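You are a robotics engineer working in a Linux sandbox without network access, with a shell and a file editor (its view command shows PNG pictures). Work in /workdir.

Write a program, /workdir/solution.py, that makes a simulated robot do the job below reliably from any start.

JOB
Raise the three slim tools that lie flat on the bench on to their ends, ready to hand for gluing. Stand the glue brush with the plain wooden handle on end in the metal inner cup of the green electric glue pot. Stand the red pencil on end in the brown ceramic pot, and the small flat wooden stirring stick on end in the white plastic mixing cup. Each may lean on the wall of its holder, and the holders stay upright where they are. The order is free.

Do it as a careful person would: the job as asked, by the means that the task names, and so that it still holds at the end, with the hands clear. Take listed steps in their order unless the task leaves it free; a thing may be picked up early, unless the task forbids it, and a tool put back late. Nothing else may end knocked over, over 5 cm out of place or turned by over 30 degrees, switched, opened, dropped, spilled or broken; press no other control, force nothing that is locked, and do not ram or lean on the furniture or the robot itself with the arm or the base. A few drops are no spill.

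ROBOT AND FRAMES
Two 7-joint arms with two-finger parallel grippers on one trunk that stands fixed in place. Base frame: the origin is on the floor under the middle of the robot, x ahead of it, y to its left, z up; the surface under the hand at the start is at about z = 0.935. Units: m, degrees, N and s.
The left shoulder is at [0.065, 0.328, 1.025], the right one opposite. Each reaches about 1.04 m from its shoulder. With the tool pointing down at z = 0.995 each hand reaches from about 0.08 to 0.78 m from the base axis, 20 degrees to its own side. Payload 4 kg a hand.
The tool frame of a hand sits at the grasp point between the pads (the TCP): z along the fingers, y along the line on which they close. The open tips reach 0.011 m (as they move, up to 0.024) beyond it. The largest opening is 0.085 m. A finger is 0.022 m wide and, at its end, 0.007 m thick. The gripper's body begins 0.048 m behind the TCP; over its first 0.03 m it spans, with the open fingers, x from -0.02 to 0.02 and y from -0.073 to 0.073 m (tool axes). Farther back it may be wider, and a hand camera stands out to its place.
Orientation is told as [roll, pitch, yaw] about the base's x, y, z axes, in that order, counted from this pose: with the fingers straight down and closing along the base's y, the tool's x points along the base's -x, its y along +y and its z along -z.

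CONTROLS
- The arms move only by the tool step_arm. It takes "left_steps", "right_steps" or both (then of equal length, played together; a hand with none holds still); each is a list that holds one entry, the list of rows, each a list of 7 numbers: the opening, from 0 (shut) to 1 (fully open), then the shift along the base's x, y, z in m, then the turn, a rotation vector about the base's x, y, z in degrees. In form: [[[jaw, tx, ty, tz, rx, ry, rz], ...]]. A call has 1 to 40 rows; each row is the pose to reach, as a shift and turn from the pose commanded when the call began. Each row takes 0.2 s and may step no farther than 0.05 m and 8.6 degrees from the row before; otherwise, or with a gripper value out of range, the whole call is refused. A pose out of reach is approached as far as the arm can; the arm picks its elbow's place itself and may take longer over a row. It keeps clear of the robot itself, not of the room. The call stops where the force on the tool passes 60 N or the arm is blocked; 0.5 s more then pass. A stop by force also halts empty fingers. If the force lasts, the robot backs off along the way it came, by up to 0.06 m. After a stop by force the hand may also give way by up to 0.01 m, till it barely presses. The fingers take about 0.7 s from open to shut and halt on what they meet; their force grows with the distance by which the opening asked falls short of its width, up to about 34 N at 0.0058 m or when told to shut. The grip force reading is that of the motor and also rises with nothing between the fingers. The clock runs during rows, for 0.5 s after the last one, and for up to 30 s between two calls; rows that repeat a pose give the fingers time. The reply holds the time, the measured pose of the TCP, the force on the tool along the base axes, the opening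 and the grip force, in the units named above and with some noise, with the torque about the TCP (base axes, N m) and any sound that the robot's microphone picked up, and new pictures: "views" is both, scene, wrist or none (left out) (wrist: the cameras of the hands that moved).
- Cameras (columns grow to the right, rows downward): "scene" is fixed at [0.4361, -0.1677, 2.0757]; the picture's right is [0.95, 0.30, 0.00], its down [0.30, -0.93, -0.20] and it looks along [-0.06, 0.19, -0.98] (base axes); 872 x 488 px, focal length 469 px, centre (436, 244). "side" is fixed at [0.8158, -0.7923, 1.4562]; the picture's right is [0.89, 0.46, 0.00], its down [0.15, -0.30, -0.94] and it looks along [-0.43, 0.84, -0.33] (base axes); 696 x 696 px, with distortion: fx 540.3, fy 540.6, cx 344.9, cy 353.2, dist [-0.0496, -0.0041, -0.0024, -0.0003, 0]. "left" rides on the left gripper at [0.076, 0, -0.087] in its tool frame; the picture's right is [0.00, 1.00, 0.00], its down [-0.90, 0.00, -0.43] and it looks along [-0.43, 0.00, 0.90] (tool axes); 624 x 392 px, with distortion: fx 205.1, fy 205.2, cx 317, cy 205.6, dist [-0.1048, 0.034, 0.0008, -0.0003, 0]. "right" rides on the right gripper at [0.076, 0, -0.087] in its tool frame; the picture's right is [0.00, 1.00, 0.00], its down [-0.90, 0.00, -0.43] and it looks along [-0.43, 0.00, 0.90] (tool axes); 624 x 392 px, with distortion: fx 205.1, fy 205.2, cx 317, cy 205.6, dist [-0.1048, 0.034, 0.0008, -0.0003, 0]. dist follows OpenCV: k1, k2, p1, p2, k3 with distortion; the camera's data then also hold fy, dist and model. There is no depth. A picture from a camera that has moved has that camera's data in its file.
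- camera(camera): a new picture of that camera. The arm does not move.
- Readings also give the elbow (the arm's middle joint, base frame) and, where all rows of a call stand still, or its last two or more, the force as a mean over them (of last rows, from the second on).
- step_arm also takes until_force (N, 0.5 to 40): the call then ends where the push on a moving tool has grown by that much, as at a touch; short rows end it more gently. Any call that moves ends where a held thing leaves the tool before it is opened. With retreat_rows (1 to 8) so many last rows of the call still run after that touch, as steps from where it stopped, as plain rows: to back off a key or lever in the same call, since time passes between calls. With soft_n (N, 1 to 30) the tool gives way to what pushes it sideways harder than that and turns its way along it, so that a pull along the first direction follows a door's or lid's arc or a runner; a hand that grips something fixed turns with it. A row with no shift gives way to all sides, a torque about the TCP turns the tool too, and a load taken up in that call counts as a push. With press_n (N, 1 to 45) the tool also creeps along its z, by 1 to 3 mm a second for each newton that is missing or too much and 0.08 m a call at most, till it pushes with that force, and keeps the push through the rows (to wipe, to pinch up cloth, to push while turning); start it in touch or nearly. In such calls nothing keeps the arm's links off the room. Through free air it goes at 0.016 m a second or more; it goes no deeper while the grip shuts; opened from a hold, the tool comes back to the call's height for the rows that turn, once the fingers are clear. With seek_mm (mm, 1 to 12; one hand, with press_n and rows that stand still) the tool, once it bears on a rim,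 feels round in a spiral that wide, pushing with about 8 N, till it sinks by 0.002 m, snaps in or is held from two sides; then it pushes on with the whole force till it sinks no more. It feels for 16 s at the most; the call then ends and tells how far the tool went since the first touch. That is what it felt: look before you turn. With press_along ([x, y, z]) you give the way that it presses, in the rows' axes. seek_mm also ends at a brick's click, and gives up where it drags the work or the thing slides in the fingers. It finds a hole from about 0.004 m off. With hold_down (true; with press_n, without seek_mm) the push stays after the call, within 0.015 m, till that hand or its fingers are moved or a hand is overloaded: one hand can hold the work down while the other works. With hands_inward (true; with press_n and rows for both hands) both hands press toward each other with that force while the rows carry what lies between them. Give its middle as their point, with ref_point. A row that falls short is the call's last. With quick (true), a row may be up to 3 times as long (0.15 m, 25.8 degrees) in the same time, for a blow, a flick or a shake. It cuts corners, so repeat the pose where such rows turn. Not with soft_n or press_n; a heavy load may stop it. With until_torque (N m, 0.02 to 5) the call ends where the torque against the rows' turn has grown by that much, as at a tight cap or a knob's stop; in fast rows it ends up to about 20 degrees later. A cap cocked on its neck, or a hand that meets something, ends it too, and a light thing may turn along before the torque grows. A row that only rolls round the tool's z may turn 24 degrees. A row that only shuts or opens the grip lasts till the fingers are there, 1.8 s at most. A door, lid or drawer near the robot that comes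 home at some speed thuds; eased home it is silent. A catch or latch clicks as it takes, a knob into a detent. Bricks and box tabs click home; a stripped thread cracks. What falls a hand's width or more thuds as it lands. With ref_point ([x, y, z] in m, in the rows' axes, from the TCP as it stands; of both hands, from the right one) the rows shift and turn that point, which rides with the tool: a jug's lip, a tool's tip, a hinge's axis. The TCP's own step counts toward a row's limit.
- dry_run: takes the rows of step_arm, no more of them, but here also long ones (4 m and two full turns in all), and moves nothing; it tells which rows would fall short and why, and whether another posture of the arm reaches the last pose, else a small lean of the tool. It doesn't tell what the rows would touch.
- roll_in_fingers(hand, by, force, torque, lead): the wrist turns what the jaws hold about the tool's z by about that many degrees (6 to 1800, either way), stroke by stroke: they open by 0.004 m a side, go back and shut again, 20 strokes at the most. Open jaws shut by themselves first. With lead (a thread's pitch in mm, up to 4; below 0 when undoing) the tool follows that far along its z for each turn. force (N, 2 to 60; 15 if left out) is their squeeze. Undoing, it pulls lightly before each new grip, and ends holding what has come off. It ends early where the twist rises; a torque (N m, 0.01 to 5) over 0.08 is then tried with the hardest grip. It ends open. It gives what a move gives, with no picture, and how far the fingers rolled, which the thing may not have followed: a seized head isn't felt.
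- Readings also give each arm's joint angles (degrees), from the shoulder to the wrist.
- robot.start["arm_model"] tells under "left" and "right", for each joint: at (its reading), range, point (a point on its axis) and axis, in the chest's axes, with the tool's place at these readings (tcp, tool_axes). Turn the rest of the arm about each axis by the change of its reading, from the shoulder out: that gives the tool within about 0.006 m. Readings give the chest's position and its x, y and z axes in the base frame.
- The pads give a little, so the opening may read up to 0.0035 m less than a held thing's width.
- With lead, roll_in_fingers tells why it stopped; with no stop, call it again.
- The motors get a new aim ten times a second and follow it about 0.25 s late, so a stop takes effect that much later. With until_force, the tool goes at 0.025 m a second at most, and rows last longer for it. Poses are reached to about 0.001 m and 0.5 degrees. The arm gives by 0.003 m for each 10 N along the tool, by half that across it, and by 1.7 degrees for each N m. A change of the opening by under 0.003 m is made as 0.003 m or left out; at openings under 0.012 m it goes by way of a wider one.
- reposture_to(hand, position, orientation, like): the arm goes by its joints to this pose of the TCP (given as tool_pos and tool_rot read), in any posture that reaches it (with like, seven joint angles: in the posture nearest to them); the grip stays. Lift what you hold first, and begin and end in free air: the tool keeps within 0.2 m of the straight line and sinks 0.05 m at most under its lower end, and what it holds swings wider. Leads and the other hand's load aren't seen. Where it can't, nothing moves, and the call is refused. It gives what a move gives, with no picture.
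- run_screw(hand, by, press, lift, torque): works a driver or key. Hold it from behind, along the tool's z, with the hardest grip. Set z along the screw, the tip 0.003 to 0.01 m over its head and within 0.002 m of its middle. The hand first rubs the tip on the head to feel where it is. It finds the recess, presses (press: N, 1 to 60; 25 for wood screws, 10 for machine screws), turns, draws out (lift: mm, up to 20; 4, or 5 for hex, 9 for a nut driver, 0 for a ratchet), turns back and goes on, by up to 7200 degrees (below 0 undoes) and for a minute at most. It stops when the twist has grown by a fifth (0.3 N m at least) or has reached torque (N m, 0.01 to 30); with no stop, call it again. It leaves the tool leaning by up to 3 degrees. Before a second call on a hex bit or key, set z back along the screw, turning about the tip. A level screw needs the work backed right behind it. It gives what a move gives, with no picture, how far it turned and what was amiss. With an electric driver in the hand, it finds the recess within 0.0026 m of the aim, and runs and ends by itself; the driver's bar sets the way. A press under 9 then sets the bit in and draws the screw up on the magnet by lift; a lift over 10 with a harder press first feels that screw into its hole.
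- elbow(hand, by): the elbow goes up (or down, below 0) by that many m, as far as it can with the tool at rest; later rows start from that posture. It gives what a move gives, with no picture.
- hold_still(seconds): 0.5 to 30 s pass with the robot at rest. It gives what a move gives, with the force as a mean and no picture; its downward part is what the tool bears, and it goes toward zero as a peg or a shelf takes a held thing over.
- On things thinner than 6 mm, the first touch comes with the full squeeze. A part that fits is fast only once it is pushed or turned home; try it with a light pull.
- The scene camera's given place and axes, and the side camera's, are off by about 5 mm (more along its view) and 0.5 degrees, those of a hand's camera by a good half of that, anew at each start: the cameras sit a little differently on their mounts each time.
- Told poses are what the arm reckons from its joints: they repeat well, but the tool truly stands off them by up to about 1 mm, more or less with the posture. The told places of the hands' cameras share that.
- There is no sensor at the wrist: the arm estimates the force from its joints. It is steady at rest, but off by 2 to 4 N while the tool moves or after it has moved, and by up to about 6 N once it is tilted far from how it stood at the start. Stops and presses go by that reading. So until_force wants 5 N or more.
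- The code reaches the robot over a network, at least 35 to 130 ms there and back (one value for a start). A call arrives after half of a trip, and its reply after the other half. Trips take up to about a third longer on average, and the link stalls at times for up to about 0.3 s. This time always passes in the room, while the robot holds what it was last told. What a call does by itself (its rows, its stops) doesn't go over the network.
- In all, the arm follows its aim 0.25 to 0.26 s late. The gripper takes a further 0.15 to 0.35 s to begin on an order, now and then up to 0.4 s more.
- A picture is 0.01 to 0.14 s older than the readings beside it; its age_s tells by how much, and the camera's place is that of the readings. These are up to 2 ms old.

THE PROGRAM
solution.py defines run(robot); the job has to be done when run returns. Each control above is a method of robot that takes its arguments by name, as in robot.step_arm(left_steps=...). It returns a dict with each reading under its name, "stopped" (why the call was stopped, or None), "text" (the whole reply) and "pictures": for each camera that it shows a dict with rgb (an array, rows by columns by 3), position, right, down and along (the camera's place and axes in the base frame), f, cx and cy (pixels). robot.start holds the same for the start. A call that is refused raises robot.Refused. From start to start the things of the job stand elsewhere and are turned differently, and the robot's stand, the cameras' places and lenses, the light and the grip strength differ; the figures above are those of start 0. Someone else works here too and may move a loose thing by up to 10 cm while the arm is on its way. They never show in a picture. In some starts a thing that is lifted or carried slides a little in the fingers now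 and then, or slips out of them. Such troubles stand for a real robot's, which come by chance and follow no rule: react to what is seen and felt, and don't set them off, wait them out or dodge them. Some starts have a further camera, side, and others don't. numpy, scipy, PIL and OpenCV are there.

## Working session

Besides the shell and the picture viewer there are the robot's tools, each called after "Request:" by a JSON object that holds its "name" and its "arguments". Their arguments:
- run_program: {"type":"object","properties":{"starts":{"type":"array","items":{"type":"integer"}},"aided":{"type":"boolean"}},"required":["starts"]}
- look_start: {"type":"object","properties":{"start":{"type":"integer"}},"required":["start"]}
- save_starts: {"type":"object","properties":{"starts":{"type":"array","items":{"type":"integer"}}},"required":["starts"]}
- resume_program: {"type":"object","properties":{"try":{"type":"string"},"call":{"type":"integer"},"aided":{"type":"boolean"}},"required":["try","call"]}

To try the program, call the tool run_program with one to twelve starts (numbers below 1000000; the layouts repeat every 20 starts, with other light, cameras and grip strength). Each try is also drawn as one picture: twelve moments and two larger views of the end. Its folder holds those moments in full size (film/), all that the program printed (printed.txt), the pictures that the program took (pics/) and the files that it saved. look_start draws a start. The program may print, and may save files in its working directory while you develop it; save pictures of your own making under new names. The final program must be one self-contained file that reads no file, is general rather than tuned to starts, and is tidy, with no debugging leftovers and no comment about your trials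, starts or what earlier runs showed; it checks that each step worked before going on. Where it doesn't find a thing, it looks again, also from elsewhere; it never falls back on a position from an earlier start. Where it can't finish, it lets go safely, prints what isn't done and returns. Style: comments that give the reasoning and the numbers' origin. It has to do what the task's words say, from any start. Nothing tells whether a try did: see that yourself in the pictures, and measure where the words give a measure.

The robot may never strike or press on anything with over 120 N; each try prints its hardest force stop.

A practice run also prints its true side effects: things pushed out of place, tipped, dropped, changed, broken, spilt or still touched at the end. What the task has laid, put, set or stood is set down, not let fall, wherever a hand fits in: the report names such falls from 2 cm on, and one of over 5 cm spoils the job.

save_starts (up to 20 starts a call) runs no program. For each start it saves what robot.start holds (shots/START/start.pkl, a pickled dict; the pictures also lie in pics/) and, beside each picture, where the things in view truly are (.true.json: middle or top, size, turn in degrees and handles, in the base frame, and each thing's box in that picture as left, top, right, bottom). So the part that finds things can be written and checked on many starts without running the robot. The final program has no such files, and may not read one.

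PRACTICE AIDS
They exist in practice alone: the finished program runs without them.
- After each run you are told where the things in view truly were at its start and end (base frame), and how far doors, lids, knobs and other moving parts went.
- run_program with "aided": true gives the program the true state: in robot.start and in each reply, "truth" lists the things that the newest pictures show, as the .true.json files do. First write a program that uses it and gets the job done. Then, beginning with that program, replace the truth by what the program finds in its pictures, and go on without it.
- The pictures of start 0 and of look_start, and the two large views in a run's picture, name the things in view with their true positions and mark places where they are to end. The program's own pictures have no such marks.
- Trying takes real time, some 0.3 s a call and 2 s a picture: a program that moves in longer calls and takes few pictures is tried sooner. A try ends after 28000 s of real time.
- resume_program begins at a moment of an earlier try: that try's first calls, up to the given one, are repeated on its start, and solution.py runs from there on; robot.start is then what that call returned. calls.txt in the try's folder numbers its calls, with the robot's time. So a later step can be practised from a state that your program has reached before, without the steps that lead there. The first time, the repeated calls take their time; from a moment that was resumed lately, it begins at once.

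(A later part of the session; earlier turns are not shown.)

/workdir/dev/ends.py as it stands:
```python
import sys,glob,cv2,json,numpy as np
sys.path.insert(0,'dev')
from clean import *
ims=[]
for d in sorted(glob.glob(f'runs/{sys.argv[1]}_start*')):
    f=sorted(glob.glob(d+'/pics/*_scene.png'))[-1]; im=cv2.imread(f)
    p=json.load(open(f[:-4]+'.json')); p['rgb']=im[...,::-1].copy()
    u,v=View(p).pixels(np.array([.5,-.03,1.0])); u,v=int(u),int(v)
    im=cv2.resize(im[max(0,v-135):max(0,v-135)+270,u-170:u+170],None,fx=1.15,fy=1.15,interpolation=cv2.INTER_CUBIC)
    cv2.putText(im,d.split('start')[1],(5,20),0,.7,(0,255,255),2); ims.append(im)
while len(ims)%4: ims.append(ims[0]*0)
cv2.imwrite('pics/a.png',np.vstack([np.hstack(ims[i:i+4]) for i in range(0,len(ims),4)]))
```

Request:
{"name": "run_program", "arguments": {"starts": [140,141,142,143,144,145,146,147,148,149]}}

```text
start 140: the program ran to its end; ended at 181 s after 95 calls; force stops 0; side effects: none; picture: runs/043_start140/film.png
truly, at the start (base frame, m): glue brush middle [0.35, 0.233, 0.943], turned -90.0 degrees; glue pot liner middle [0.775, 0.15, 1.056], turned -90.0 degrees; stirring stick middle [0.369, 0.15, 0.938], turned -177.0 degrees; mixing cup middle [0.439, 0.02, 0.978], turned -39.0 degrees; pencil middle [0.393, -0.207, 0.939], turned 33.0 degrees; brush jar middle [0.423, -0.325, 0.977], turned 175.0 degrees; kitchen scale tare button middle [0.584, 0.425, 0.954], slid to -0.0 (shut 0.0, open 0.002); white keytop middle [0.65, -0.335, 0.956], turned -90.0 degrees; white keytop middle [0.65, -0.37, 0.956], turned -90.0 degrees; white keytop middle [0.65, -0.3, 0.956], turned -90.0 degrees; white keytop middle [0.65, -0.405, 0.956], turned -90.0 degrees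; white keytop middle [0.65, -0.44, 0.956], turned -90.0 degrees; white keytop middle [0.65, -0.475, 0.956], turned -90.0 degrees; keytop rack middle [0.647, -0.44, 0.95], turned -90.0 degrees; white keytop middle [0.65, -0.51, 0.956], turned -90.0 degrees; white keytop middle [0.65, -0.545, 0.956], turned -90.0 degrees
truly, at the end (base frame, m): glue brush middle [0.743, 0.177, 1.089], turned 57.0 degrees; glue pot liner middle [0.775, 0.15, 1.056], turned -90.0 degrees; stirring stick middle [0.432, 0.053, 1.019], turned 102.0 degrees; mixing cup middle [0.439, 0.021, 0.978], turned -39.0 degrees; pencil middle [0.414, -0.305, 1.025], turned -69.0 degrees; brush jar middle [0.423, -0.325, 0.977], turned 175.0 degrees; kitchen scale tare button middle [0.584, 0.425, 0.954], slid to -0.0 (shut 0.0, open 0.002); polishing rag middle [0.412, 0.745, 0.938], its own corners [[0.301, 0.832, 0.938], [0.328, 0.635, 0.941], [0.523, 0.661, 0.939], [0.499, 0.855, 0.938]], 100% lying open; white keytop middle [0.65, -0.475, 0.956], turned -90.0 degrees; white keytop middle [0.65, -0.44, 0.956], turned -90.0 degrees; white keytop middle [0.65, -0.51, 0.956], turned -90.0 degrees; white keytop middle [0.65, -0.405, 0.956], turned -90.0 degrees; white keytop middle [0.65, -0.545, 0.956], turned -90.0 degrees; white keytop middle [0.65, -0.37, 0.956], turned -90.0 degrees; white keytop middle [0.65, -0.58, 0.956], turned -90.0 degrees; white keytop middle [0.65, -0.335, 0.956], turned -90.0 degrees
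truly, parts that move: kitchen scale tare button slides from 0 (shut) to 2 (open) mm: -0 at the start, -0 to -0 on the way, -0 at the end; glue pot switch turns from -14 (shut) to 14 (open) degrees: -14 at the start, -14 to -14 on the way, -14 at the end; dial turns from 0 (shut) to 355 (open) degrees: 0 at the start, 0 to 0 on the way, 0 at the end; liner thermometer needle turns from 0 (shut) to 270 (open) degrees: 0 at the start, 0 to 0 on the way, 0 at the end; jacket thermometer needle turns from 0 (shut) to 270 (open) degrees: 0 at the start, 0 to 0 on the way, 0 at the end

start 141: the program ran to its end; ended at 216 s after 110 calls; force stops 0; side effects: none; picture: runs/043_start141/film.png
truly, at the start (base frame, m): glue brush middle [0.3, 0.233, 0.943], turned -90.0 degrees; glue pot liner middle [0.725, 0.15, 1.056], turned -90.0 degrees; stirring stick middle [0.339, -0.058, 0.938], turned -154.0 degrees; mixing cup middle [0.266, 0.103, 0.978], turned 83.0 degrees; pencil middle [0.262, -0.362, 0.939], turned 68.0 degrees; brush jar middle [0.28, -0.206, 0.977], turned -3.0 degrees; kitchen scale tare button middle [0.534, 0.425, 0.954], slid to -0.0 (shut 0.0, open 0.002); white keytop middle [0.6, -0.335, 0.956], turned -90.0 degrees; white keytop middle [0.6, -0.37, 0.956], turned -90.0 degrees; white keytop middle [0.6, -0.3, 0.956], turned -90.0 degrees; white keytop middle [0.6, -0.405, 0.956], turned -90.0 degrees; white keytop middle [0.6, -0.44, 0.956], turned -90.0 degrees; white keytop middle [0.6, -0.475, 0.956], turned -90.0 degrees; keytop rack middle [0.597, -0.44, 0.95], turned -90.0 degrees; white keytop middle [0.6, -0.51, 0.956], turned -90.0 degrees; white keytop middle [0.6, -0.545, 0.956], turned -90.0 degrees
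truly, at the end (base frame, m): glue brush middle [0.686, 0.136, 1.089], turned 120.0 degrees; glue pot liner middle [0.725, 0.15, 1.056], turned -90.0 degrees; stirring stick middle [0.286, 0.077, 1.019], turned -55.0 degrees; mixing cup middle [0.267, 0.102, 0.978], turned 83.0 degrees; pencil middle [0.28, -0.228, 1.025], turned -105.0 degrees; brush jar middle [0.28, -0.206, 0.977], turned -3.0 degrees; kitchen scale tare button middle [0.534, 0.425, 0.954], slid to -0.0 (shut 0.0, open 0.002); white keytop middle [0.6, -0.475, 0.956], turned -90.0 degrees; white keytop middle [0.6, -0.44, 0.956], turned -90.0 degrees; white keytop middle [0.6, -0.51, 0.956], turned -90.0 degrees; white keytop middle [0.6, -0.405, 0.956], turned -90.0 degrees; white keytop middle [0.6, -0.545, 0.956], turned -90.0 degrees; white keytop middle [0.6, -0.37, 0.956], turned -90.0 degrees; polishing rag middle [0.362, 0.745, 0.938], its own corners [[0.251, 0.832, 0.938], [0.278, 0.635, 0.941], [0.473, 0.661, 0.939], [0.449, 0.855, 0.938]], 100% lying open; white keytop middle [0.6, -0.58, 0.956], turned -90.0 degrees; white keytop middle [0.6, -0.335, 0.956], turned -90.0 degrees
truly, parts that move: kitchen scale tare button slides from 0 (shut) to 2 (open) mm: -0 at the start, -0 to -0 on the way, -0 at the end; glue pot switch turns from -14 (shut) to 14 (open) degrees: -14 at the start, -14 to -14 on the way, -14 at the end; ink pad lid turns from 0 (shut) to 165 (open) degrees: -0 at the start, -0 to -0 on the way, -0 at the end; dial turns from 0 (shut) to 355 (open) degrees: 0 at the start, 0 to 0 on the way, 0 at the end; jacket thermometer needle turns from 0 (shut) to 270 (open) degrees: 0 at the start, 0 to 0 on the way, 0 at the end

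start 142: the program ran to its end; ended at 234 s after 106 calls; force stops 0; side effects: none; picture: runs/043_start142/film.png
truly, at the start (base frame, m): glue brush middle [0.25, 0.283, 0.943], turned -90.0 degrees; glue pot liner middle [0.675, 0.2, 1.056], turned -90.0 degrees; stirring stick middle [0.224, 0.119, 0.938], turned 107.0 degrees; mixing cup middle [0.353, 0.192, 0.978], turned 165.0 degrees; pencil middle [0.278, -0.037, 0.939], turned -1.0 degrees; brush jar middle [0.353, 0.04, 0.977], turned -96.0 degrees; white keytop middle [0.55, -0.355, 0.956], turned -90.0 degrees; white keytop middle [0.55, -0.32, 0.956], turned -90.0 degrees; white keytop middle [0.55, -0.285, 0.956], turned -90.0 degrees; white keytop middle [0.55, -0.39, 0.956], turned -90.0 degrees; white keytop middle [0.55, -0.25, 0.956], turned -90.0 degrees; white keytop middle [0.55, -0.425, 0.956], turned -90.0 degrees; kitchen scale tare button middle [0.484, 0.475, 0.954], slid to -0.0 (shut 0.0, open 0.002); keytop rack middle [0.547, -0.39, 0.95], turned -90.0 degrees; white keytop middle [0.55, -0.46, 0.956], turned -90.0 degrees; white keytop middle [0.55, -0.495, 0.956], turned -90.0 degrees
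truly, at the end (base frame, m): glue brush middle [0.642, 0.175, 1.089], turned 135.0 degrees; glue pot liner middle [0.675, 0.2, 1.056], turned -90.0 degrees; stirring stick middle [0.33, 0.167, 1.019], turned 47.0 degrees; mixing cup middle [0.352, 0.19, 0.978], turned 164.0 degrees; pencil middle [0.357, 0.018, 1.025], turned 97.0 degrees; brush jar middle [0.353, 0.04, 0.977], turned -96.0 degrees; kitchen scale tare button middle [0.484, 0.475, 0.954], slid to -0.0 (shut 0.0, open 0.002); white keytop middle [0.55, -0.46, 0.956], turned -90.0 degrees; white keytop middle [0.55, -0.425, 0.956], turned -90.0 degrees; white keytop middle [0.55, -0.495, 0.956], turned -90.0 degrees; white keytop middle [0.55, -0.39, 0.956], turned -90.0 degrees; white keytop middle [0.55, -0.53, 0.956], turned -90.0 degrees; white keytop middle [0.55, -0.355, 0.956], turned -90.0 degrees; white keytop middle [0.55, -0.32, 0.956], turned -90.0 degrees; keytop rack middle [0.547, -0.39, 0.95], turned -90.0 degrees; white keytop middle [0.55, -0.285, 0.956], turned -90.0 degrees
truly, parts that move: kitchen scale tare button slides from 0 (shut) to 2 (open) mm: -0 at the start, -0 to -0 on the way, -0 at the end; glue pot switch turns from -14 (shut) to 14 (open) degrees: -14 at the start, -14 to -14 on the way, -14 at the end; ink pad lid turns from 0 (shut) to 165 (open) degrees: -0 at the start, -0 to -0 on the way, -0 at the end; liner thermometer needle turns from 0 (shut) to 270 (open) degrees: 0 at the start, 0 to 0 on the way, 0 at the end; jacket thermometer needle turns from 0 (shut) to 270 (open) degrees: 0 at the start, 0 to 0 on the way, 0 at the end

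start 143: the program ran to its end; ended at 323 s after 147 calls; force stops 0; side effects: none; picture: runs/043_start143/film.png
truly, at the start (base frame, m): glue brush middle [0.3, 0.233, 0.943], turned -90.0 degrees; glue pot liner middle [0.725, 0.15, 1.056], turned -90.0 degrees; stirring stick middle [0.286, 0.04, 0.938], turned -104.0 degrees; mixing cup middle [0.402, 0.127, 0.978], turned 82.0 degrees; pencil middle [0.412, -0.244, 0.939], turned 9.0 degrees; brush jar middle [0.336, -0.133, 0.977], turned -101.0 degrees; kitchen scale tare button middle [0.534, 0.425, 0.954], slid to -0.0 (shut 0.0, open 0.002); white keytop middle [0.6, -0.335, 0.956], turned -90.0 degrees; white keytop middle [0.6, -0.37, 0.956], turned -90.0 degrees; white keytop middle [0.6, -0.3, 0.956], turned -90.0 degrees; white keytop middle [0.6, -0.405, 0.956], turned -90.0 degrees; white keytop middle [0.6, -0.44, 0.956], turned -90.0 degrees; white keytop middle [0.6, -0.475, 0.956], turned -90.0 degrees; keytop rack middle [0.597, -0.44, 0.95], turned -90.0 degrees; white keytop middle [0.6, -0.51, 0.956], turned -90.0 degrees; white keytop middle [0.6, -0.545, 0.956], turned -90.0 degrees
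truly, at the end (base frame, m): glue brush middle [0.692, 0.176, 1.089], turned 34.0 degrees; glue pot liner middle [0.725, 0.15, 1.056], turned -90.0 degrees; stirring stick middle [0.398, 0.158, 1.019], turned 95.0 degrees; mixing cup middle [0.402, 0.127, 0.978], turned 82.0 degrees; pencil middle [0.343, -0.154, 1.025], turned 104.0 degrees; brush jar middle [0.336, -0.133, 0.977], turned -101.0 degrees; white keytop middle [0.6, -0.475, 0.956], turned -90.0 degrees; white keytop middle [0.6, -0.44, 0.956], turned -90.0 degrees; white keytop middle [0.6, -0.51, 0.956], turned -90.0 degrees; white keytop middle [0.6, -0.405, 0.956], turned -90.0 degrees; white keytop middle [0.6, -0.545, 0.956], turned -90.0 degrees; white keytop middle [0.6, -0.37, 0.956], turned -90.0 degrees; polishing rag middle [0.362, 0.745, 0.938], its own corners [[0.251, 0.832, 0.938], [0.278, 0.635, 0.941], [0.473, 0.661, 0.939], [0.449, 0.855, 0.938]], 100% lying open; white keytop middle [0.6, -0.58, 0.956], turned -90.0 degrees; white keytop middle [0.6, -0.335, 0.956], turned -90.0 degrees; keytop rack middle [0.597, -0.44, 0.95], turned -90.0 degrees
truly, parts that move: kitchen scale tare button slides from 0 (shut) to 2 (open) mm: -0 at the start, -0 to -0 on the way, -0 at the end; glue pot switch turns from -14 (shut) to 14 (open) degrees: -14 at the start, -14 to -14 on the way, -14 at the end; dial turns from 0 (shut) to 355 (open) degrees: 0 at the start, 0 to 0 on the way, 0 at the end; liner thermometer needle turns from 0 (shut) to 270 (open) degrees: 0 at the start, 0 to 0 on the way, 0 at the end; jacket thermometer needle turns from 0 (shut) to 270 (open) degrees: 0 at the start, 0 to 0 on the way, 0 at the end
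Setback with the glue brush: the left hand didn't arrive (stopped in row 9 (left hand): the held thing left the tool; the commanded pose is now the measured one).
Setback with the pencil: the right hand didn't arrive (stopped in row 6 (right hand): the held thing left the tool; the commanded pose is now the measured one).
Setback with the pencil: the right hand didn't arrive (stopped in row 9 (right hand): the held thing left the tool; the commanded pose is now the measured one).

start 144: the program ran to its end; ended at 214 s after 98 calls; force stops 0; side effects: none; picture: runs/043_start144/film.png
truly, at the start (base frame, m): glue brush middle [0.35, 0.183, 0.943], turned -90.0 degrees; glue pot liner middle [0.775, 0.1, 1.056], turned -90.0 degrees; stirring stick middle [0.321, 0.075, 0.938], turned -68.0 degrees; mixing cup middle [0.466, -0.03, 0.978], turned -27.0 degrees; pencil middle [0.351, -0.245, 0.939], turned -134.0 degrees; brush jar middle [0.436, -0.134, 0.977], turned -87.0 degrees; kitchen scale tare button middle [0.584, 0.375, 0.954], slid to -0.0 (shut 0.0, open 0.002); white keytop middle [0.65, -0.35, 0.956], turned -90.0 degrees; white keytop middle [0.65, -0.385, 0.956], turned -90.0 degrees; white keytop middle [0.65, -0.42, 0.956], turned -90.0 degrees; white keytop middle [0.65, -0.455, 0.956], turned -90.0 degrees; white keytop middle [0.65, -0.49, 0.956], turned -90.0 degrees; kitchen scale middle [0.67, 0.43, 0.944], turned -90.0 degrees; white keytop middle [0.65, -0.525, 0.956], turned -90.0 degrees; keytop rack middle [0.647, -0.49, 0.95], turned -90.0 degrees; key lead middle [0.682, -0.262, 0.944], turned -90.0 degrees
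truly, at the end (base frame, m): glue brush middle [0.745, 0.128, 1.089], turned 54.0 degrees; glue pot liner middle [0.775, 0.1, 1.056], turned -90.0 degrees; stirring stick middle [0.453, 0.005, 1.019], turned -68.0 degrees; mixing cup middle [0.464, -0.025, 0.978], turned -30.0 degrees; pencil middle [0.434, -0.156, 1.024], turned -94.0 degrees; brush jar middle [0.436, -0.134, 0.977], turned -87.0 degrees; polishing rag middle [0.412, 0.695, 0.938], its own corners [[0.301, 0.782, 0.938], [0.328, 0.585, 0.941], [0.523, 0.611, 0.939], [0.499, 0.805, 0.938]], 100% lying open; kitchen scale tare button middle [0.584, 0.375, 0.954], slid to -0.0 (shut 0.0, open 0.002); white keytop middle [0.65, -0.455, 0.956], turned -90.0 degrees; white keytop middle [0.65, -0.49, 0.956], turned -90.0 degrees; white keytop middle [0.65, -0.42, 0.956], turned -90.0 degrees; white keytop middle [0.65, -0.525, 0.956], turned -90.0 degrees; white keytop middle [0.65, -0.385, 0.956], turned -90.0 degrees; white keytop middle [0.65, -0.56, 0.956], turned -90.0 degrees; white keytop middle [0.65, -0.35, 0.956], turned -90.0 degrees; sanding block middle [0.6, 0.63, 0.95], turned -10.0 degrees
truly, parts that move: kitchen scale tare button slides from 0 (shut) to 2 (open) mm: -0 at the start, -0 to -0 on the way, -0 at the end; glue pot switch turns from -14 (shut) to 14 (open) degrees: -14 at the start, -14 to -14 on the way, -14 at the end; dial turns from 0 (shut) to 355 (open) degrees: 0 at the start, 0 to 0 on the way, 0 at the end; liner thermometer needle turns from 0 (shut) to 270 (open) degrees: 0 at the start, 0 to 0 on the way, 0 at the end; jacket thermometer needle turns from 0 (shut) to 270 (open) degrees: 0 at the start, 0 to 0 on the way, 0 at the end

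start 145: the program ran to its end; ended at 271 s after 117 calls; force stops 0; side effects: none; picture: runs/043_start145/film.png
truly, at the start (base frame, m): glue brush middle [0.35, 0.233, 0.943], turned -90.0 degrees; glue pot liner middle [0.775, 0.15, 1.056], turned -90.0 degrees; stirring stick middle [0.344, -0.119, 0.938], turned 90.0 degrees; mixing cup middle [0.438, 0.138, 0.978], turned -134.0 degrees; pencil middle [0.413, -0.12, 0.939], turned -105.0 degrees; brush jar middle [0.442, -0.259, 0.977], turned -148.0 degrees; kitchen scale tare button middle [0.584, 0.425, 0.954], slid to -0.0 (shut 0.0, open 0.002); white keytop middle [0.65, -0.335, 0.956], turned -90.0 degrees; white keytop middle [0.65, -0.37, 0.956], turned -90.0 degrees; white keytop middle [0.65, -0.3, 0.956], turned -90.0 degrees; white keytop middle [0.65, -0.405, 0.956], turned -90.0 degrees; white keytop middle [0.65, -0.44, 0.956], turned -90.0 degrees; white keytop middle [0.65, -0.475, 0.956], turned -90.0 degrees; keytop rack middle [0.647, -0.44, 0.95], turned -90.0 degrees; white keytop middle [0.65, -0.51, 0.956], turned -90.0 degrees; white keytop middle [0.65, -0.545, 0.956], turned -90.0 degrees
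truly, at the end (base frame, m): glue brush middle [0.737, 0.166, 1.089], turned 93.0 degrees; glue pot liner middle [0.775, 0.15, 1.056], turned -90.0 degrees; stirring stick middle [0.436, 0.107, 1.019], turned -90.0 degrees; mixing cup middle [0.438, 0.138, 0.978], turned -134.0 degrees; pencil middle [0.436, -0.28, 1.024], turned -106.0 degrees; brush jar middle [0.442, -0.259, 0.977], turned -148.0 degrees; kitchen scale tare button middle [0.584, 0.425, 0.954], slid to -0.0 (shut 0.0, open 0.002); polishing rag middle [0.412, 0.745, 0.938], its own corners [[0.301, 0.832, 0.938], [0.328, 0.635, 0.941], [0.523, 0.661, 0.939], [0.499, 0.855, 0.938]], 100% lying open; white keytop middle [0.65, -0.475, 0.956], turned -90.0 degrees; white keytop middle [0.65, -0.44, 0.956], turned -90.0 degrees; white keytop middle [0.65, -0.51, 0.956], turned -90.0 degrees; white keytop middle [0.65, -0.405, 0.956], turned -90.0 degrees; white keytop middle [0.65, -0.545, 0.956], turned -90.0 degrees; white keytop middle [0.65, -0.37, 0.956], turned -90.0 degrees; white keytop middle [0.65, -0.58, 0.956], turned -90.0 degrees; white keytop middle [0.65, -0.335, 0.956], turned -90.0 degrees
truly, parts that move: kitchen scale tare button slides from 0 (shut) to 2 (open) mm: -0 at the start, -0 to -0 on the way, -0 at the end; dial turns from 0 (shut) to 355 (open) degrees: 0 at the start, 0 to 0 on the way, 0 at the end; glue pot switch turns from -14 (shut) to 14 (open) degrees: -14 at the start, -14 to -14 on the way, -14 at the end; liner thermometer needle turns from 0 (shut) to 270 (open) degrees: 0 at the start, 0 to 0 on the way, 0 at the end; jacket thermometer needle turns from 0 (shut) to 270 (open) degrees: 0 at the start, 0 to 0 on the way, 0 at the end
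Setback with the glue brush: the left hand didn't arrive (stopped in row 5 (left hand): the held thing left the tool; the commanded pose is now the measured one).

start 146: the program ran to its end; ended at 207 s after 101 calls; force stops 0; side effects: none; picture: runs/043_start146/film.png
truly, at the start (base frame, m): glue brush middle [0.35, 0.183, 0.943], turned -90.0 degrees; glue pot liner middle [0.775, 0.1, 1.056], turned -90.0 degrees; stirring stick middle [0.347, 0.067, 0.938], turned 80.0 degrees; mixing cup middle [0.466, 0.09, 0.978], turned 71.0 degrees; pencil middle [0.419, -0.364, 0.939], turned -20.0 degrees; brush jar middle [0.322, -0.28, 0.977], turned -92.0 degrees; kitchen scale tare button middle [0.584, 0.375, 0.954], slid to -0.0 (shut 0.0, open 0.002); white keytop middle [0.65, -0.35, 0.956], turned -90.0 degrees; white keytop middle [0.65, -0.385, 0.956], turned -90.0 degrees; white keytop middle [0.65, -0.42, 0.956], turned -90.0 degrees; white keytop middle [0.65, -0.455, 0.956], turned -90.0 degrees; white keytop middle [0.65, -0.49, 0.956], turned -90.0 degrees; kitchen scale middle [0.67, 0.43, 0.944], turned -90.0 degrees; white keytop middle [0.65, -0.525, 0.956], turned -90.0 degrees; keytop rack middle [0.647, -0.49, 0.95], turned -90.0 degrees; key lead middle [0.682, -0.262, 0.944], turned -90.0 degrees
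truly, at the end (base frame, m): glue brush middle [0.742, 0.126, 1.089], turned 57.0 degrees; glue pot liner middle [0.775, 0.1, 1.056], turned -90.0 degrees; stirring stick middle [0.459, 0.123, 1.019], turned -80.0 degrees; mixing cup middle [0.465, 0.092, 0.978], turned 71.0 degrees; pencil middle [0.317, -0.302, 1.024], turned 90.0 degrees; brush jar middle [0.322, -0.28, 0.977], turned -92.0 degrees; polishing rag middle [0.412, 0.695, 0.938], its own corners [[0.301, 0.782, 0.938], [0.328, 0.585, 0.941], [0.523, 0.611, 0.939], [0.499, 0.805, 0.938]], 100% lying open; kitchen scale tare button middle [0.584, 0.375, 0.954], slid to -0.0 (shut 0.0, open 0.002); white keytop middle [0.65, -0.455, 0.956], turned -90.0 degrees; white keytop middle [0.65, -0.49, 0.956], turned -90.0 degrees; white keytop middle [0.65, -0.42, 0.956], turned -90.0 degrees; white keytop middle [0.65, -0.525, 0.956], turned -90.0 degrees; white keytop middle [0.65, -0.385, 0.956], turned -90.0 degrees; white keytop middle [0.65, -0.56, 0.956], turned -90.0 degrees; white keytop middle [0.65, -0.35, 0.956], turned -90.0 degrees; sanding block middle [0.6, 0.63, 0.95], turned -10.0 degrees
truly, parts that move: kitchen scale tare button slides from 0 (shut) to 2 (open) mm: -0 at the start, -0 to -0 on the way, -0 at the end; glue pot switch turns from -14 (shut) to 14 (open) degrees: -14 at the start, -14 to -14 on the way, -14 at the end; dial turns from 0 (shut) to 355 (open) degrees: 0 at the start, 0 to 0 on the way, 0 at the end; liner thermometer needle turns from 0 (shut) to 270 (open) degrees: 0 at the start, 0 to 0 on the way, 0 at the end; jacket thermometer needle turns from 0 (shut) to 270 (open) degrees: 0 at the start, 0 to 0 on the way, 0 at the end

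start 147: the program ran to its end; ended at 198 s after 100 calls; force stops 0; side effects: none; picture: runs/043_start147/film.png
truly, at the start (base frame, m): glue brush middle [0.3, 0.183, 0.943], turned -90.0 degrees; glue pot liner middle [0.725, 0.1, 1.056], turned -90.0 degrees; stirring stick middle [0.346, -0.022, 0.938], turned -10.0 degrees; mixing cup middle [0.374, 0.088, 0.978], turned -9.0 degrees; pencil middle [0.365, -0.295, 0.939], turned -76.0 degrees; brush jar middle [0.406, -0.157, 0.977], turned 89.0 degrees; kitchen scale tare button middle [0.534, 0.375, 0.954], slid to -0.0 (shut 0.0, open 0.002); white keytop middle [0.6, -0.35, 0.956], turned -90.0 degrees; white keytop middle [0.6, -0.385, 0.956], turned -90.0 degrees; white keytop middle [0.6, -0.42, 0.956], turned -90.0 degrees; white keytop middle [0.6, -0.455, 0.956], turned -90.0 degrees; white keytop middle [0.6, -0.49, 0.956], turned -90.0 degrees; kitchen scale middle [0.62, 0.43, 0.944], turned -90.0 degrees; key lead middle [0.632, -0.262, 0.944], turned -90.0 degrees; white keytop middle [0.6, -0.525, 0.956], turned -90.0 degrees; keytop rack middle [0.597, -0.49, 0.95], turned -90.0 degrees
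truly, at the end (base frame, m): glue brush middle [0.686, 0.114, 1.089], turned 68.0 degrees; glue pot liner middle [0.725, 0.1, 1.056], turned -90.0 degrees; stirring stick middle [0.387, 0.056, 1.019], turned 111.0 degrees; mixing cup middle [0.375, 0.085, 0.978], turned -6.0 degrees; pencil middle [0.404, -0.179, 1.025], turned 94.0 degrees; brush jar middle [0.406, -0.157, 0.977], turned 89.0 degrees; kitchen scale tare button middle [0.534, 0.375, 0.954], slid to -0.0 (shut 0.0, open 0.002); polishing rag middle [0.362, 0.695, 0.938], its own corners [[0.251, 0.782, 0.938], [0.278, 0.585, 0.941], [0.473, 0.611, 0.939], [0.449, 0.805, 0.938]], 100% lying open; white keytop middle [0.6, -0.455, 0.956], turned -90.0 degrees; white keytop middle [0.6, -0.49, 0.956], turned -90.0 degrees; white keytop middle [0.6, -0.42, 0.956], turned -90.0 degrees; white keytop middle [0.6, -0.525, 0.956], turned -90.0 degrees; white keytop middle [0.6, -0.385, 0.956], turned -90.0 degrees; white keytop middle [0.6, -0.56, 0.956], turned -90.0 degrees; white keytop middle [0.6, -0.35, 0.956], turned -90.0 degrees; white keytop middle [0.6, -0.595, 0.956], turned -90.0 degrees
truly, parts that move: kitchen scale tare button slides from 0 (shut) to 2 (open) mm: -0 at the start, -0 to -0 on the way, -0 at the end; dial turns from 0 (shut) to 355 (open) degrees: 0 at the start, 0 to 0 on the way, 0 at the end; glue pot switch turns from -14 (shut) to 14 (open) degrees: -14 at the start, -14 to -14 on the way, -14 at the end; jacket thermometer needle turns from 0 (shut) to 270 (open) degrees: 0 at the start, 0 to 0 on the way, 0 at the end

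start 148: the program ran to its end; ended at 236 s after 118 calls; force stops 0; side effects: none; picture: runs/043_start148/film.png
truly, at the start (base frame, m): glue brush middle [0.25, 0.233, 0.943], turned -90.0 degrees; glue pot liner middle [0.675, 0.15, 1.056], turned -90.0 degrees; stirring stick middle [0.261, -0.032, 0.938], turned -35.0 degrees; mixing cup middle [0.368, 0.302, 0.978], turned 172.0 degrees; pencil middle [0.329, -0.383, 0.939], turned 7.0 degrees; brush jar middle [0.268, -0.295, 0.977], turned 95.0 degrees; kitchen scale tare button middle [0.484, 0.425, 0.954], slid to -0.0 (shut 0.0, open 0.002); white keytop middle [0.55, -0.335, 0.956], turned -90.0 degrees; white keytop middle [0.55, -0.37, 0.956], turned -90.0 degrees; white keytop middle [0.55, -0.3, 0.956], turned -90.0 degrees; white keytop middle [0.55, -0.405, 0.956], turned -90.0 degrees; white keytop middle [0.55, -0.44, 0.956], turned -90.0 degrees; white keytop middle [0.55, -0.475, 0.956], turned -90.0 degrees; keytop rack middle [0.547, -0.44, 0.95], turned -90.0 degrees; white keytop middle [0.55, -0.51, 0.956], turned -90.0 degrees; kitchen scale middle [0.57, 0.48, 0.944], turned -90.0 degrees
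truly, at the end (base frame, m): glue brush middle [0.657, 0.135, 1.065], turned 127.0 degrees; glue pot liner middle [0.675, 0.15, 1.056], turned -90.0 degrees; stirring stick middle [0.355, 0.333, 1.019], turned -69.0 degrees; mixing cup middle [0.367, 0.304, 0.978], turned 173.0 degrees; pencil middle [0.26, -0.316, 1.024], turned 69.0 degrees; brush jar middle [0.268, -0.295, 0.977], turned 95.0 degrees; kitchen scale tare button middle [0.484, 0.425, 0.954], slid to -0.0 (shut 0.0, open 0.002); white keytop middle [0.55, -0.475, 0.956], turned -90.0 degrees; white keytop middle [0.55, -0.44, 0.956], turned -90.0 degrees; white keytop middle [0.55, -0.51, 0.956], turned -90.0 degrees; white keytop middle [0.55, -0.405, 0.956], turned -90.0 degrees; white keytop middle [0.55, -0.545, 0.956], turned -90.0 degrees; white keytop middle [0.55, -0.37, 0.956], turned -90.0 degrees; white keytop middle [0.55, -0.58, 0.956], turned -90.0 degrees; white keytop middle [0.55, -0.335, 0.956], turned -90.0 degrees; keytop rack middle [0.547, -0.44, 0.95], turned -90.0 degrees
truly, parts that move: kitchen scale tare button slides from 0 (shut) to 2 (open) mm: -0 at the start, -0 to -0 on the way, -0 at the end; glue pot switch turns from -14 (shut) to 14 (open) degrees: -14 at the start, -14 to -14 on the way, -14 at the end; ink pad lid turns from 0 (shut) to 165 (open) degrees: -0 at the start, -0 to -0 on the way, -0 at the end; dial turns from 0 (shut) to 355 (open) degrees: 0 at the start, 0 to 0 on the way, 0 at the end; jacket thermometer needle turns from 0 (shut) to 270 (open) degrees: 0 at the start, 0 to 0 on the way, 0 at the end
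Setback with the stirring stick: the left hand didn't arrive (stopped in row 24 (left hand): the held thing left the tool; the commanded pose is now the measured one).

start 149: the program ran to its end; ended at 266 s after 122 calls; force stops 0; side effects: none; picture: runs/043_start149/film.png
truly, at the start (base frame, m): glue brush middle [0.35, 0.183, 0.943], turned -90.0 degrees; glue pot liner middle [0.775, 0.1, 1.056], turned -90.0 degrees; stirring stick middle [0.391, 0.224, 0.938], turned 172.0 degrees; mixing cup middle [0.456, 0.093, 0.978], turned -65.0 degrees; pencil middle [0.489, -0.308, 0.939], turned 82.0 degrees; brush jar middle [0.453, -0.097, 0.977], turned -60.0 degrees; kitchen scale tare button middle [0.584, 0.375, 0.954], slid to -0.0 (shut 0.0, open 0.002); white keytop middle [0.65, -0.35, 0.956], turned -90.0 degrees; white keytop middle [0.65, -0.385, 0.956], turned -90.0 degrees; white keytop middle [0.65, -0.42, 0.956], turned -90.0 degrees; white keytop middle [0.65, -0.455, 0.956], turned -90.0 degrees; white keytop middle [0.65, -0.49, 0.956], turned -90.0 degrees; white keytop middle [0.65, -0.525, 0.956], turned -90.0 degrees; kitchen scale middle [0.67, 0.43, 0.944], turned -90.0 degrees; keytop rack middle [0.647, -0.49, 0.95], turned -90.0 degrees; key lead middle [0.682, -0.262, 0.944], turned -90.0 degrees
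truly, at the end (base frame, m): glue brush middle [0.741, 0.124, 1.089], turned -63.0 degrees; glue pot liner middle [0.775, 0.1, 1.056], turned -90.0 degrees; stirring stick middle [0.456, 0.114, 1.007], turned 92.0 degrees; mixing cup middle [0.456, 0.093, 0.978], turned -65.0 degrees; pencil middle [0.431, -0.101, 1.025], turned 13.0 degrees; brush jar middle [0.453, -0.097, 0.977], turned -60.0 degrees; polishing rag middle [0.412, 0.695, 0.938], its own corners [[0.301, 0.782, 0.938], [0.328, 0.585, 0.941], [0.523, 0.611, 0.939], [0.499, 0.805, 0.938]], 100% lying open; kitchen scale tare button middle [0.584, 0.375, 0.954], slid to -0.0 (shut 0.0, open 0.002); white keytop middle [0.65, -0.455, 0.956], turned -90.0 degrees; white keytop middle [0.65, -0.49, 0.956], turned -90.0 degrees; white keytop middle [0.65, -0.42, 0.956], turned -90.0 degrees; white keytop middle [0.65, -0.525, 0.956], turned -90.0 degrees; white keytop middle [0.65, -0.385, 0.956], turned -90.0 degrees; white keytop middle [0.65, -0.56, 0.956], turned -90.0 degrees; white keytop middle [0.65, -0.35, 0.956], turned -90.0 degrees; sanding block middle [0.6, 0.63, 0.95], turned -10.0 degrees
truly, parts that move: kitchen scale tare button slides from 0 (shut) to 2 (open) mm: -0 at the start, -0 to -0 on the way, -0 at the end; glue pot switch turns from -14 (shut) to 14 (open) degrees: -14 at the start, -14 to -14 on the way, -14 at the end; jacket thermometer needle turns from 0 (shut) to 270 (open) degrees: 0 at the start, 0 to 0 on the way, 0 at the end; dial turns from 0 (shut) to 355 (open) degrees: 0 at the start, 0 to 0 on the way, 0 at the end; liner thermometer needle turns from 0 (shut) to 270 (open) degrees: 0 at the start, 0 to 0 on the way, 0 at the end
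Setback with the pencil: the right hand didn't arrive (stopped in row 5 (right hand): the held thing left the tool; the commanded pose is now the measured one).
```

```bash
cd /workdir && python3 dev/ends.py 043; cmp solution.py runs/042_start130/solution.py && cmp solution.py runs/043_start149/solution.py && echo "tested file = final file"; grep -c 'left the tool' runs/04[23]_start*/printed.txt | grep -v ':0'; grep -l 'Not done' runs/04[23]_start*/printed.txt; grep -nE 'open\(|pickle|truth|imwrite|spy|TODO|debug' solution.py; awk 'length>100' solution.py | wc -l
```

```text
tested file = final file
runs/042_start131/printed.txt:1
runs/042_start133/printed.txt:1
runs/042_start134/printed.txt:3
runs/042_start136/printed.txt:3
runs/043_start143/printed.txt:3
runs/043_start145/printed.txt:1
runs/043_start148/printed.txt:1
runs/043_start149/printed.txt:1
0
```

View /workdir/pics/a.png

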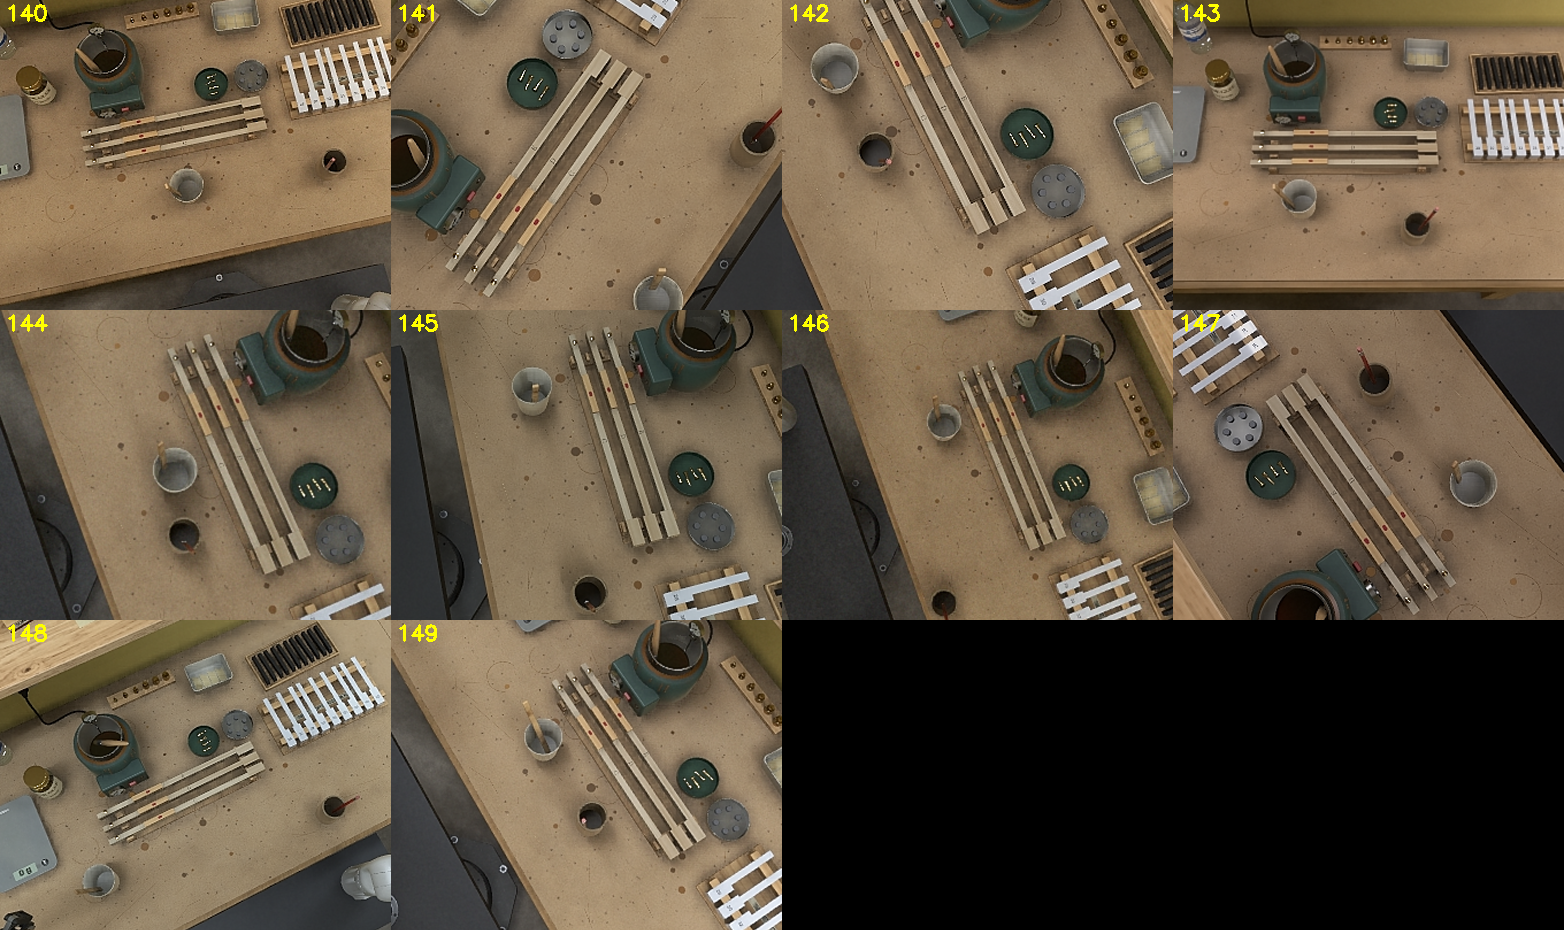

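View /workdir/runs/043_start148/film.png

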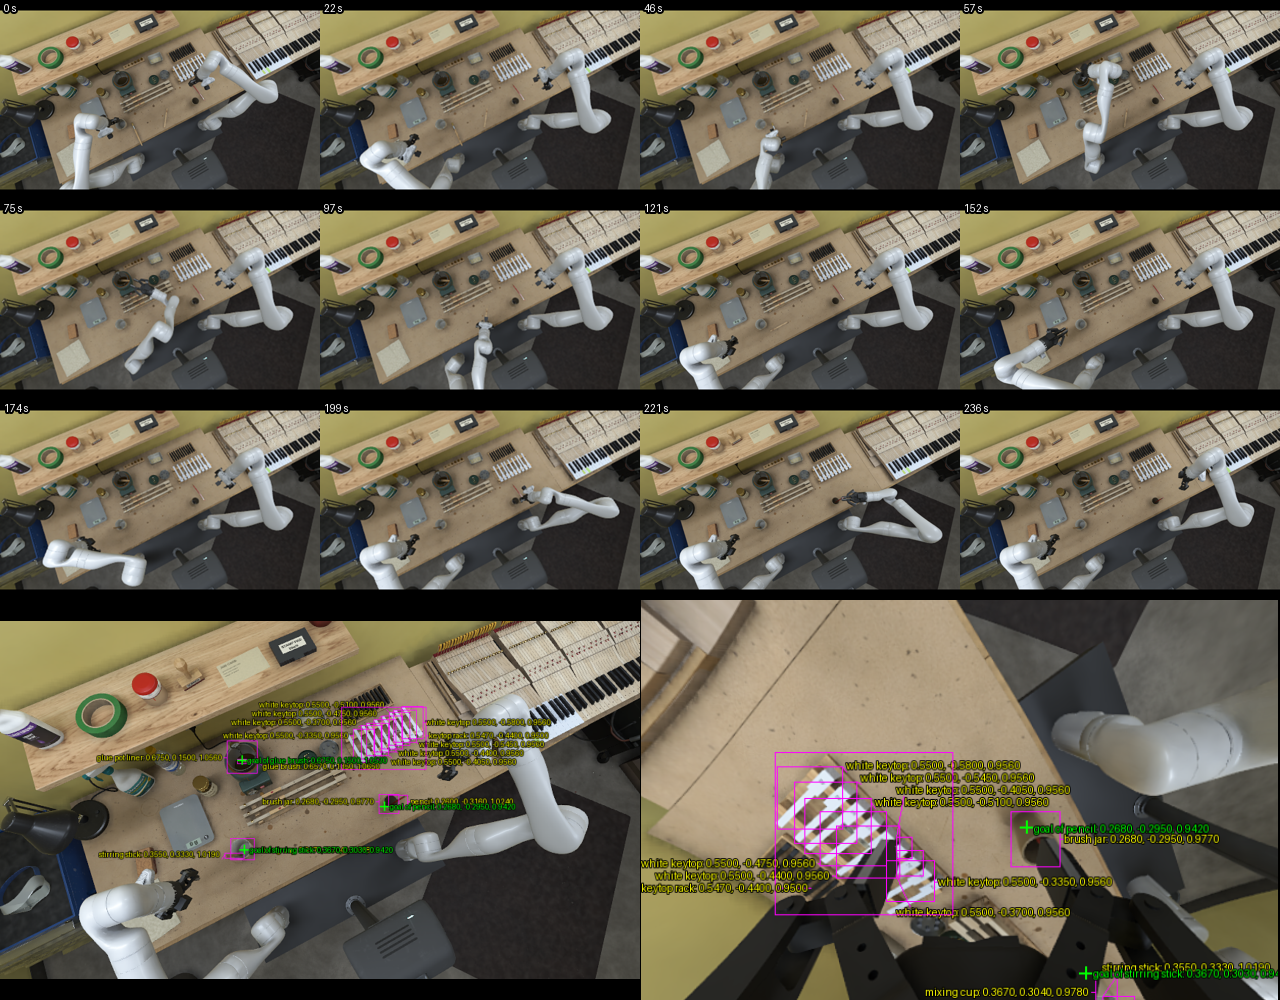

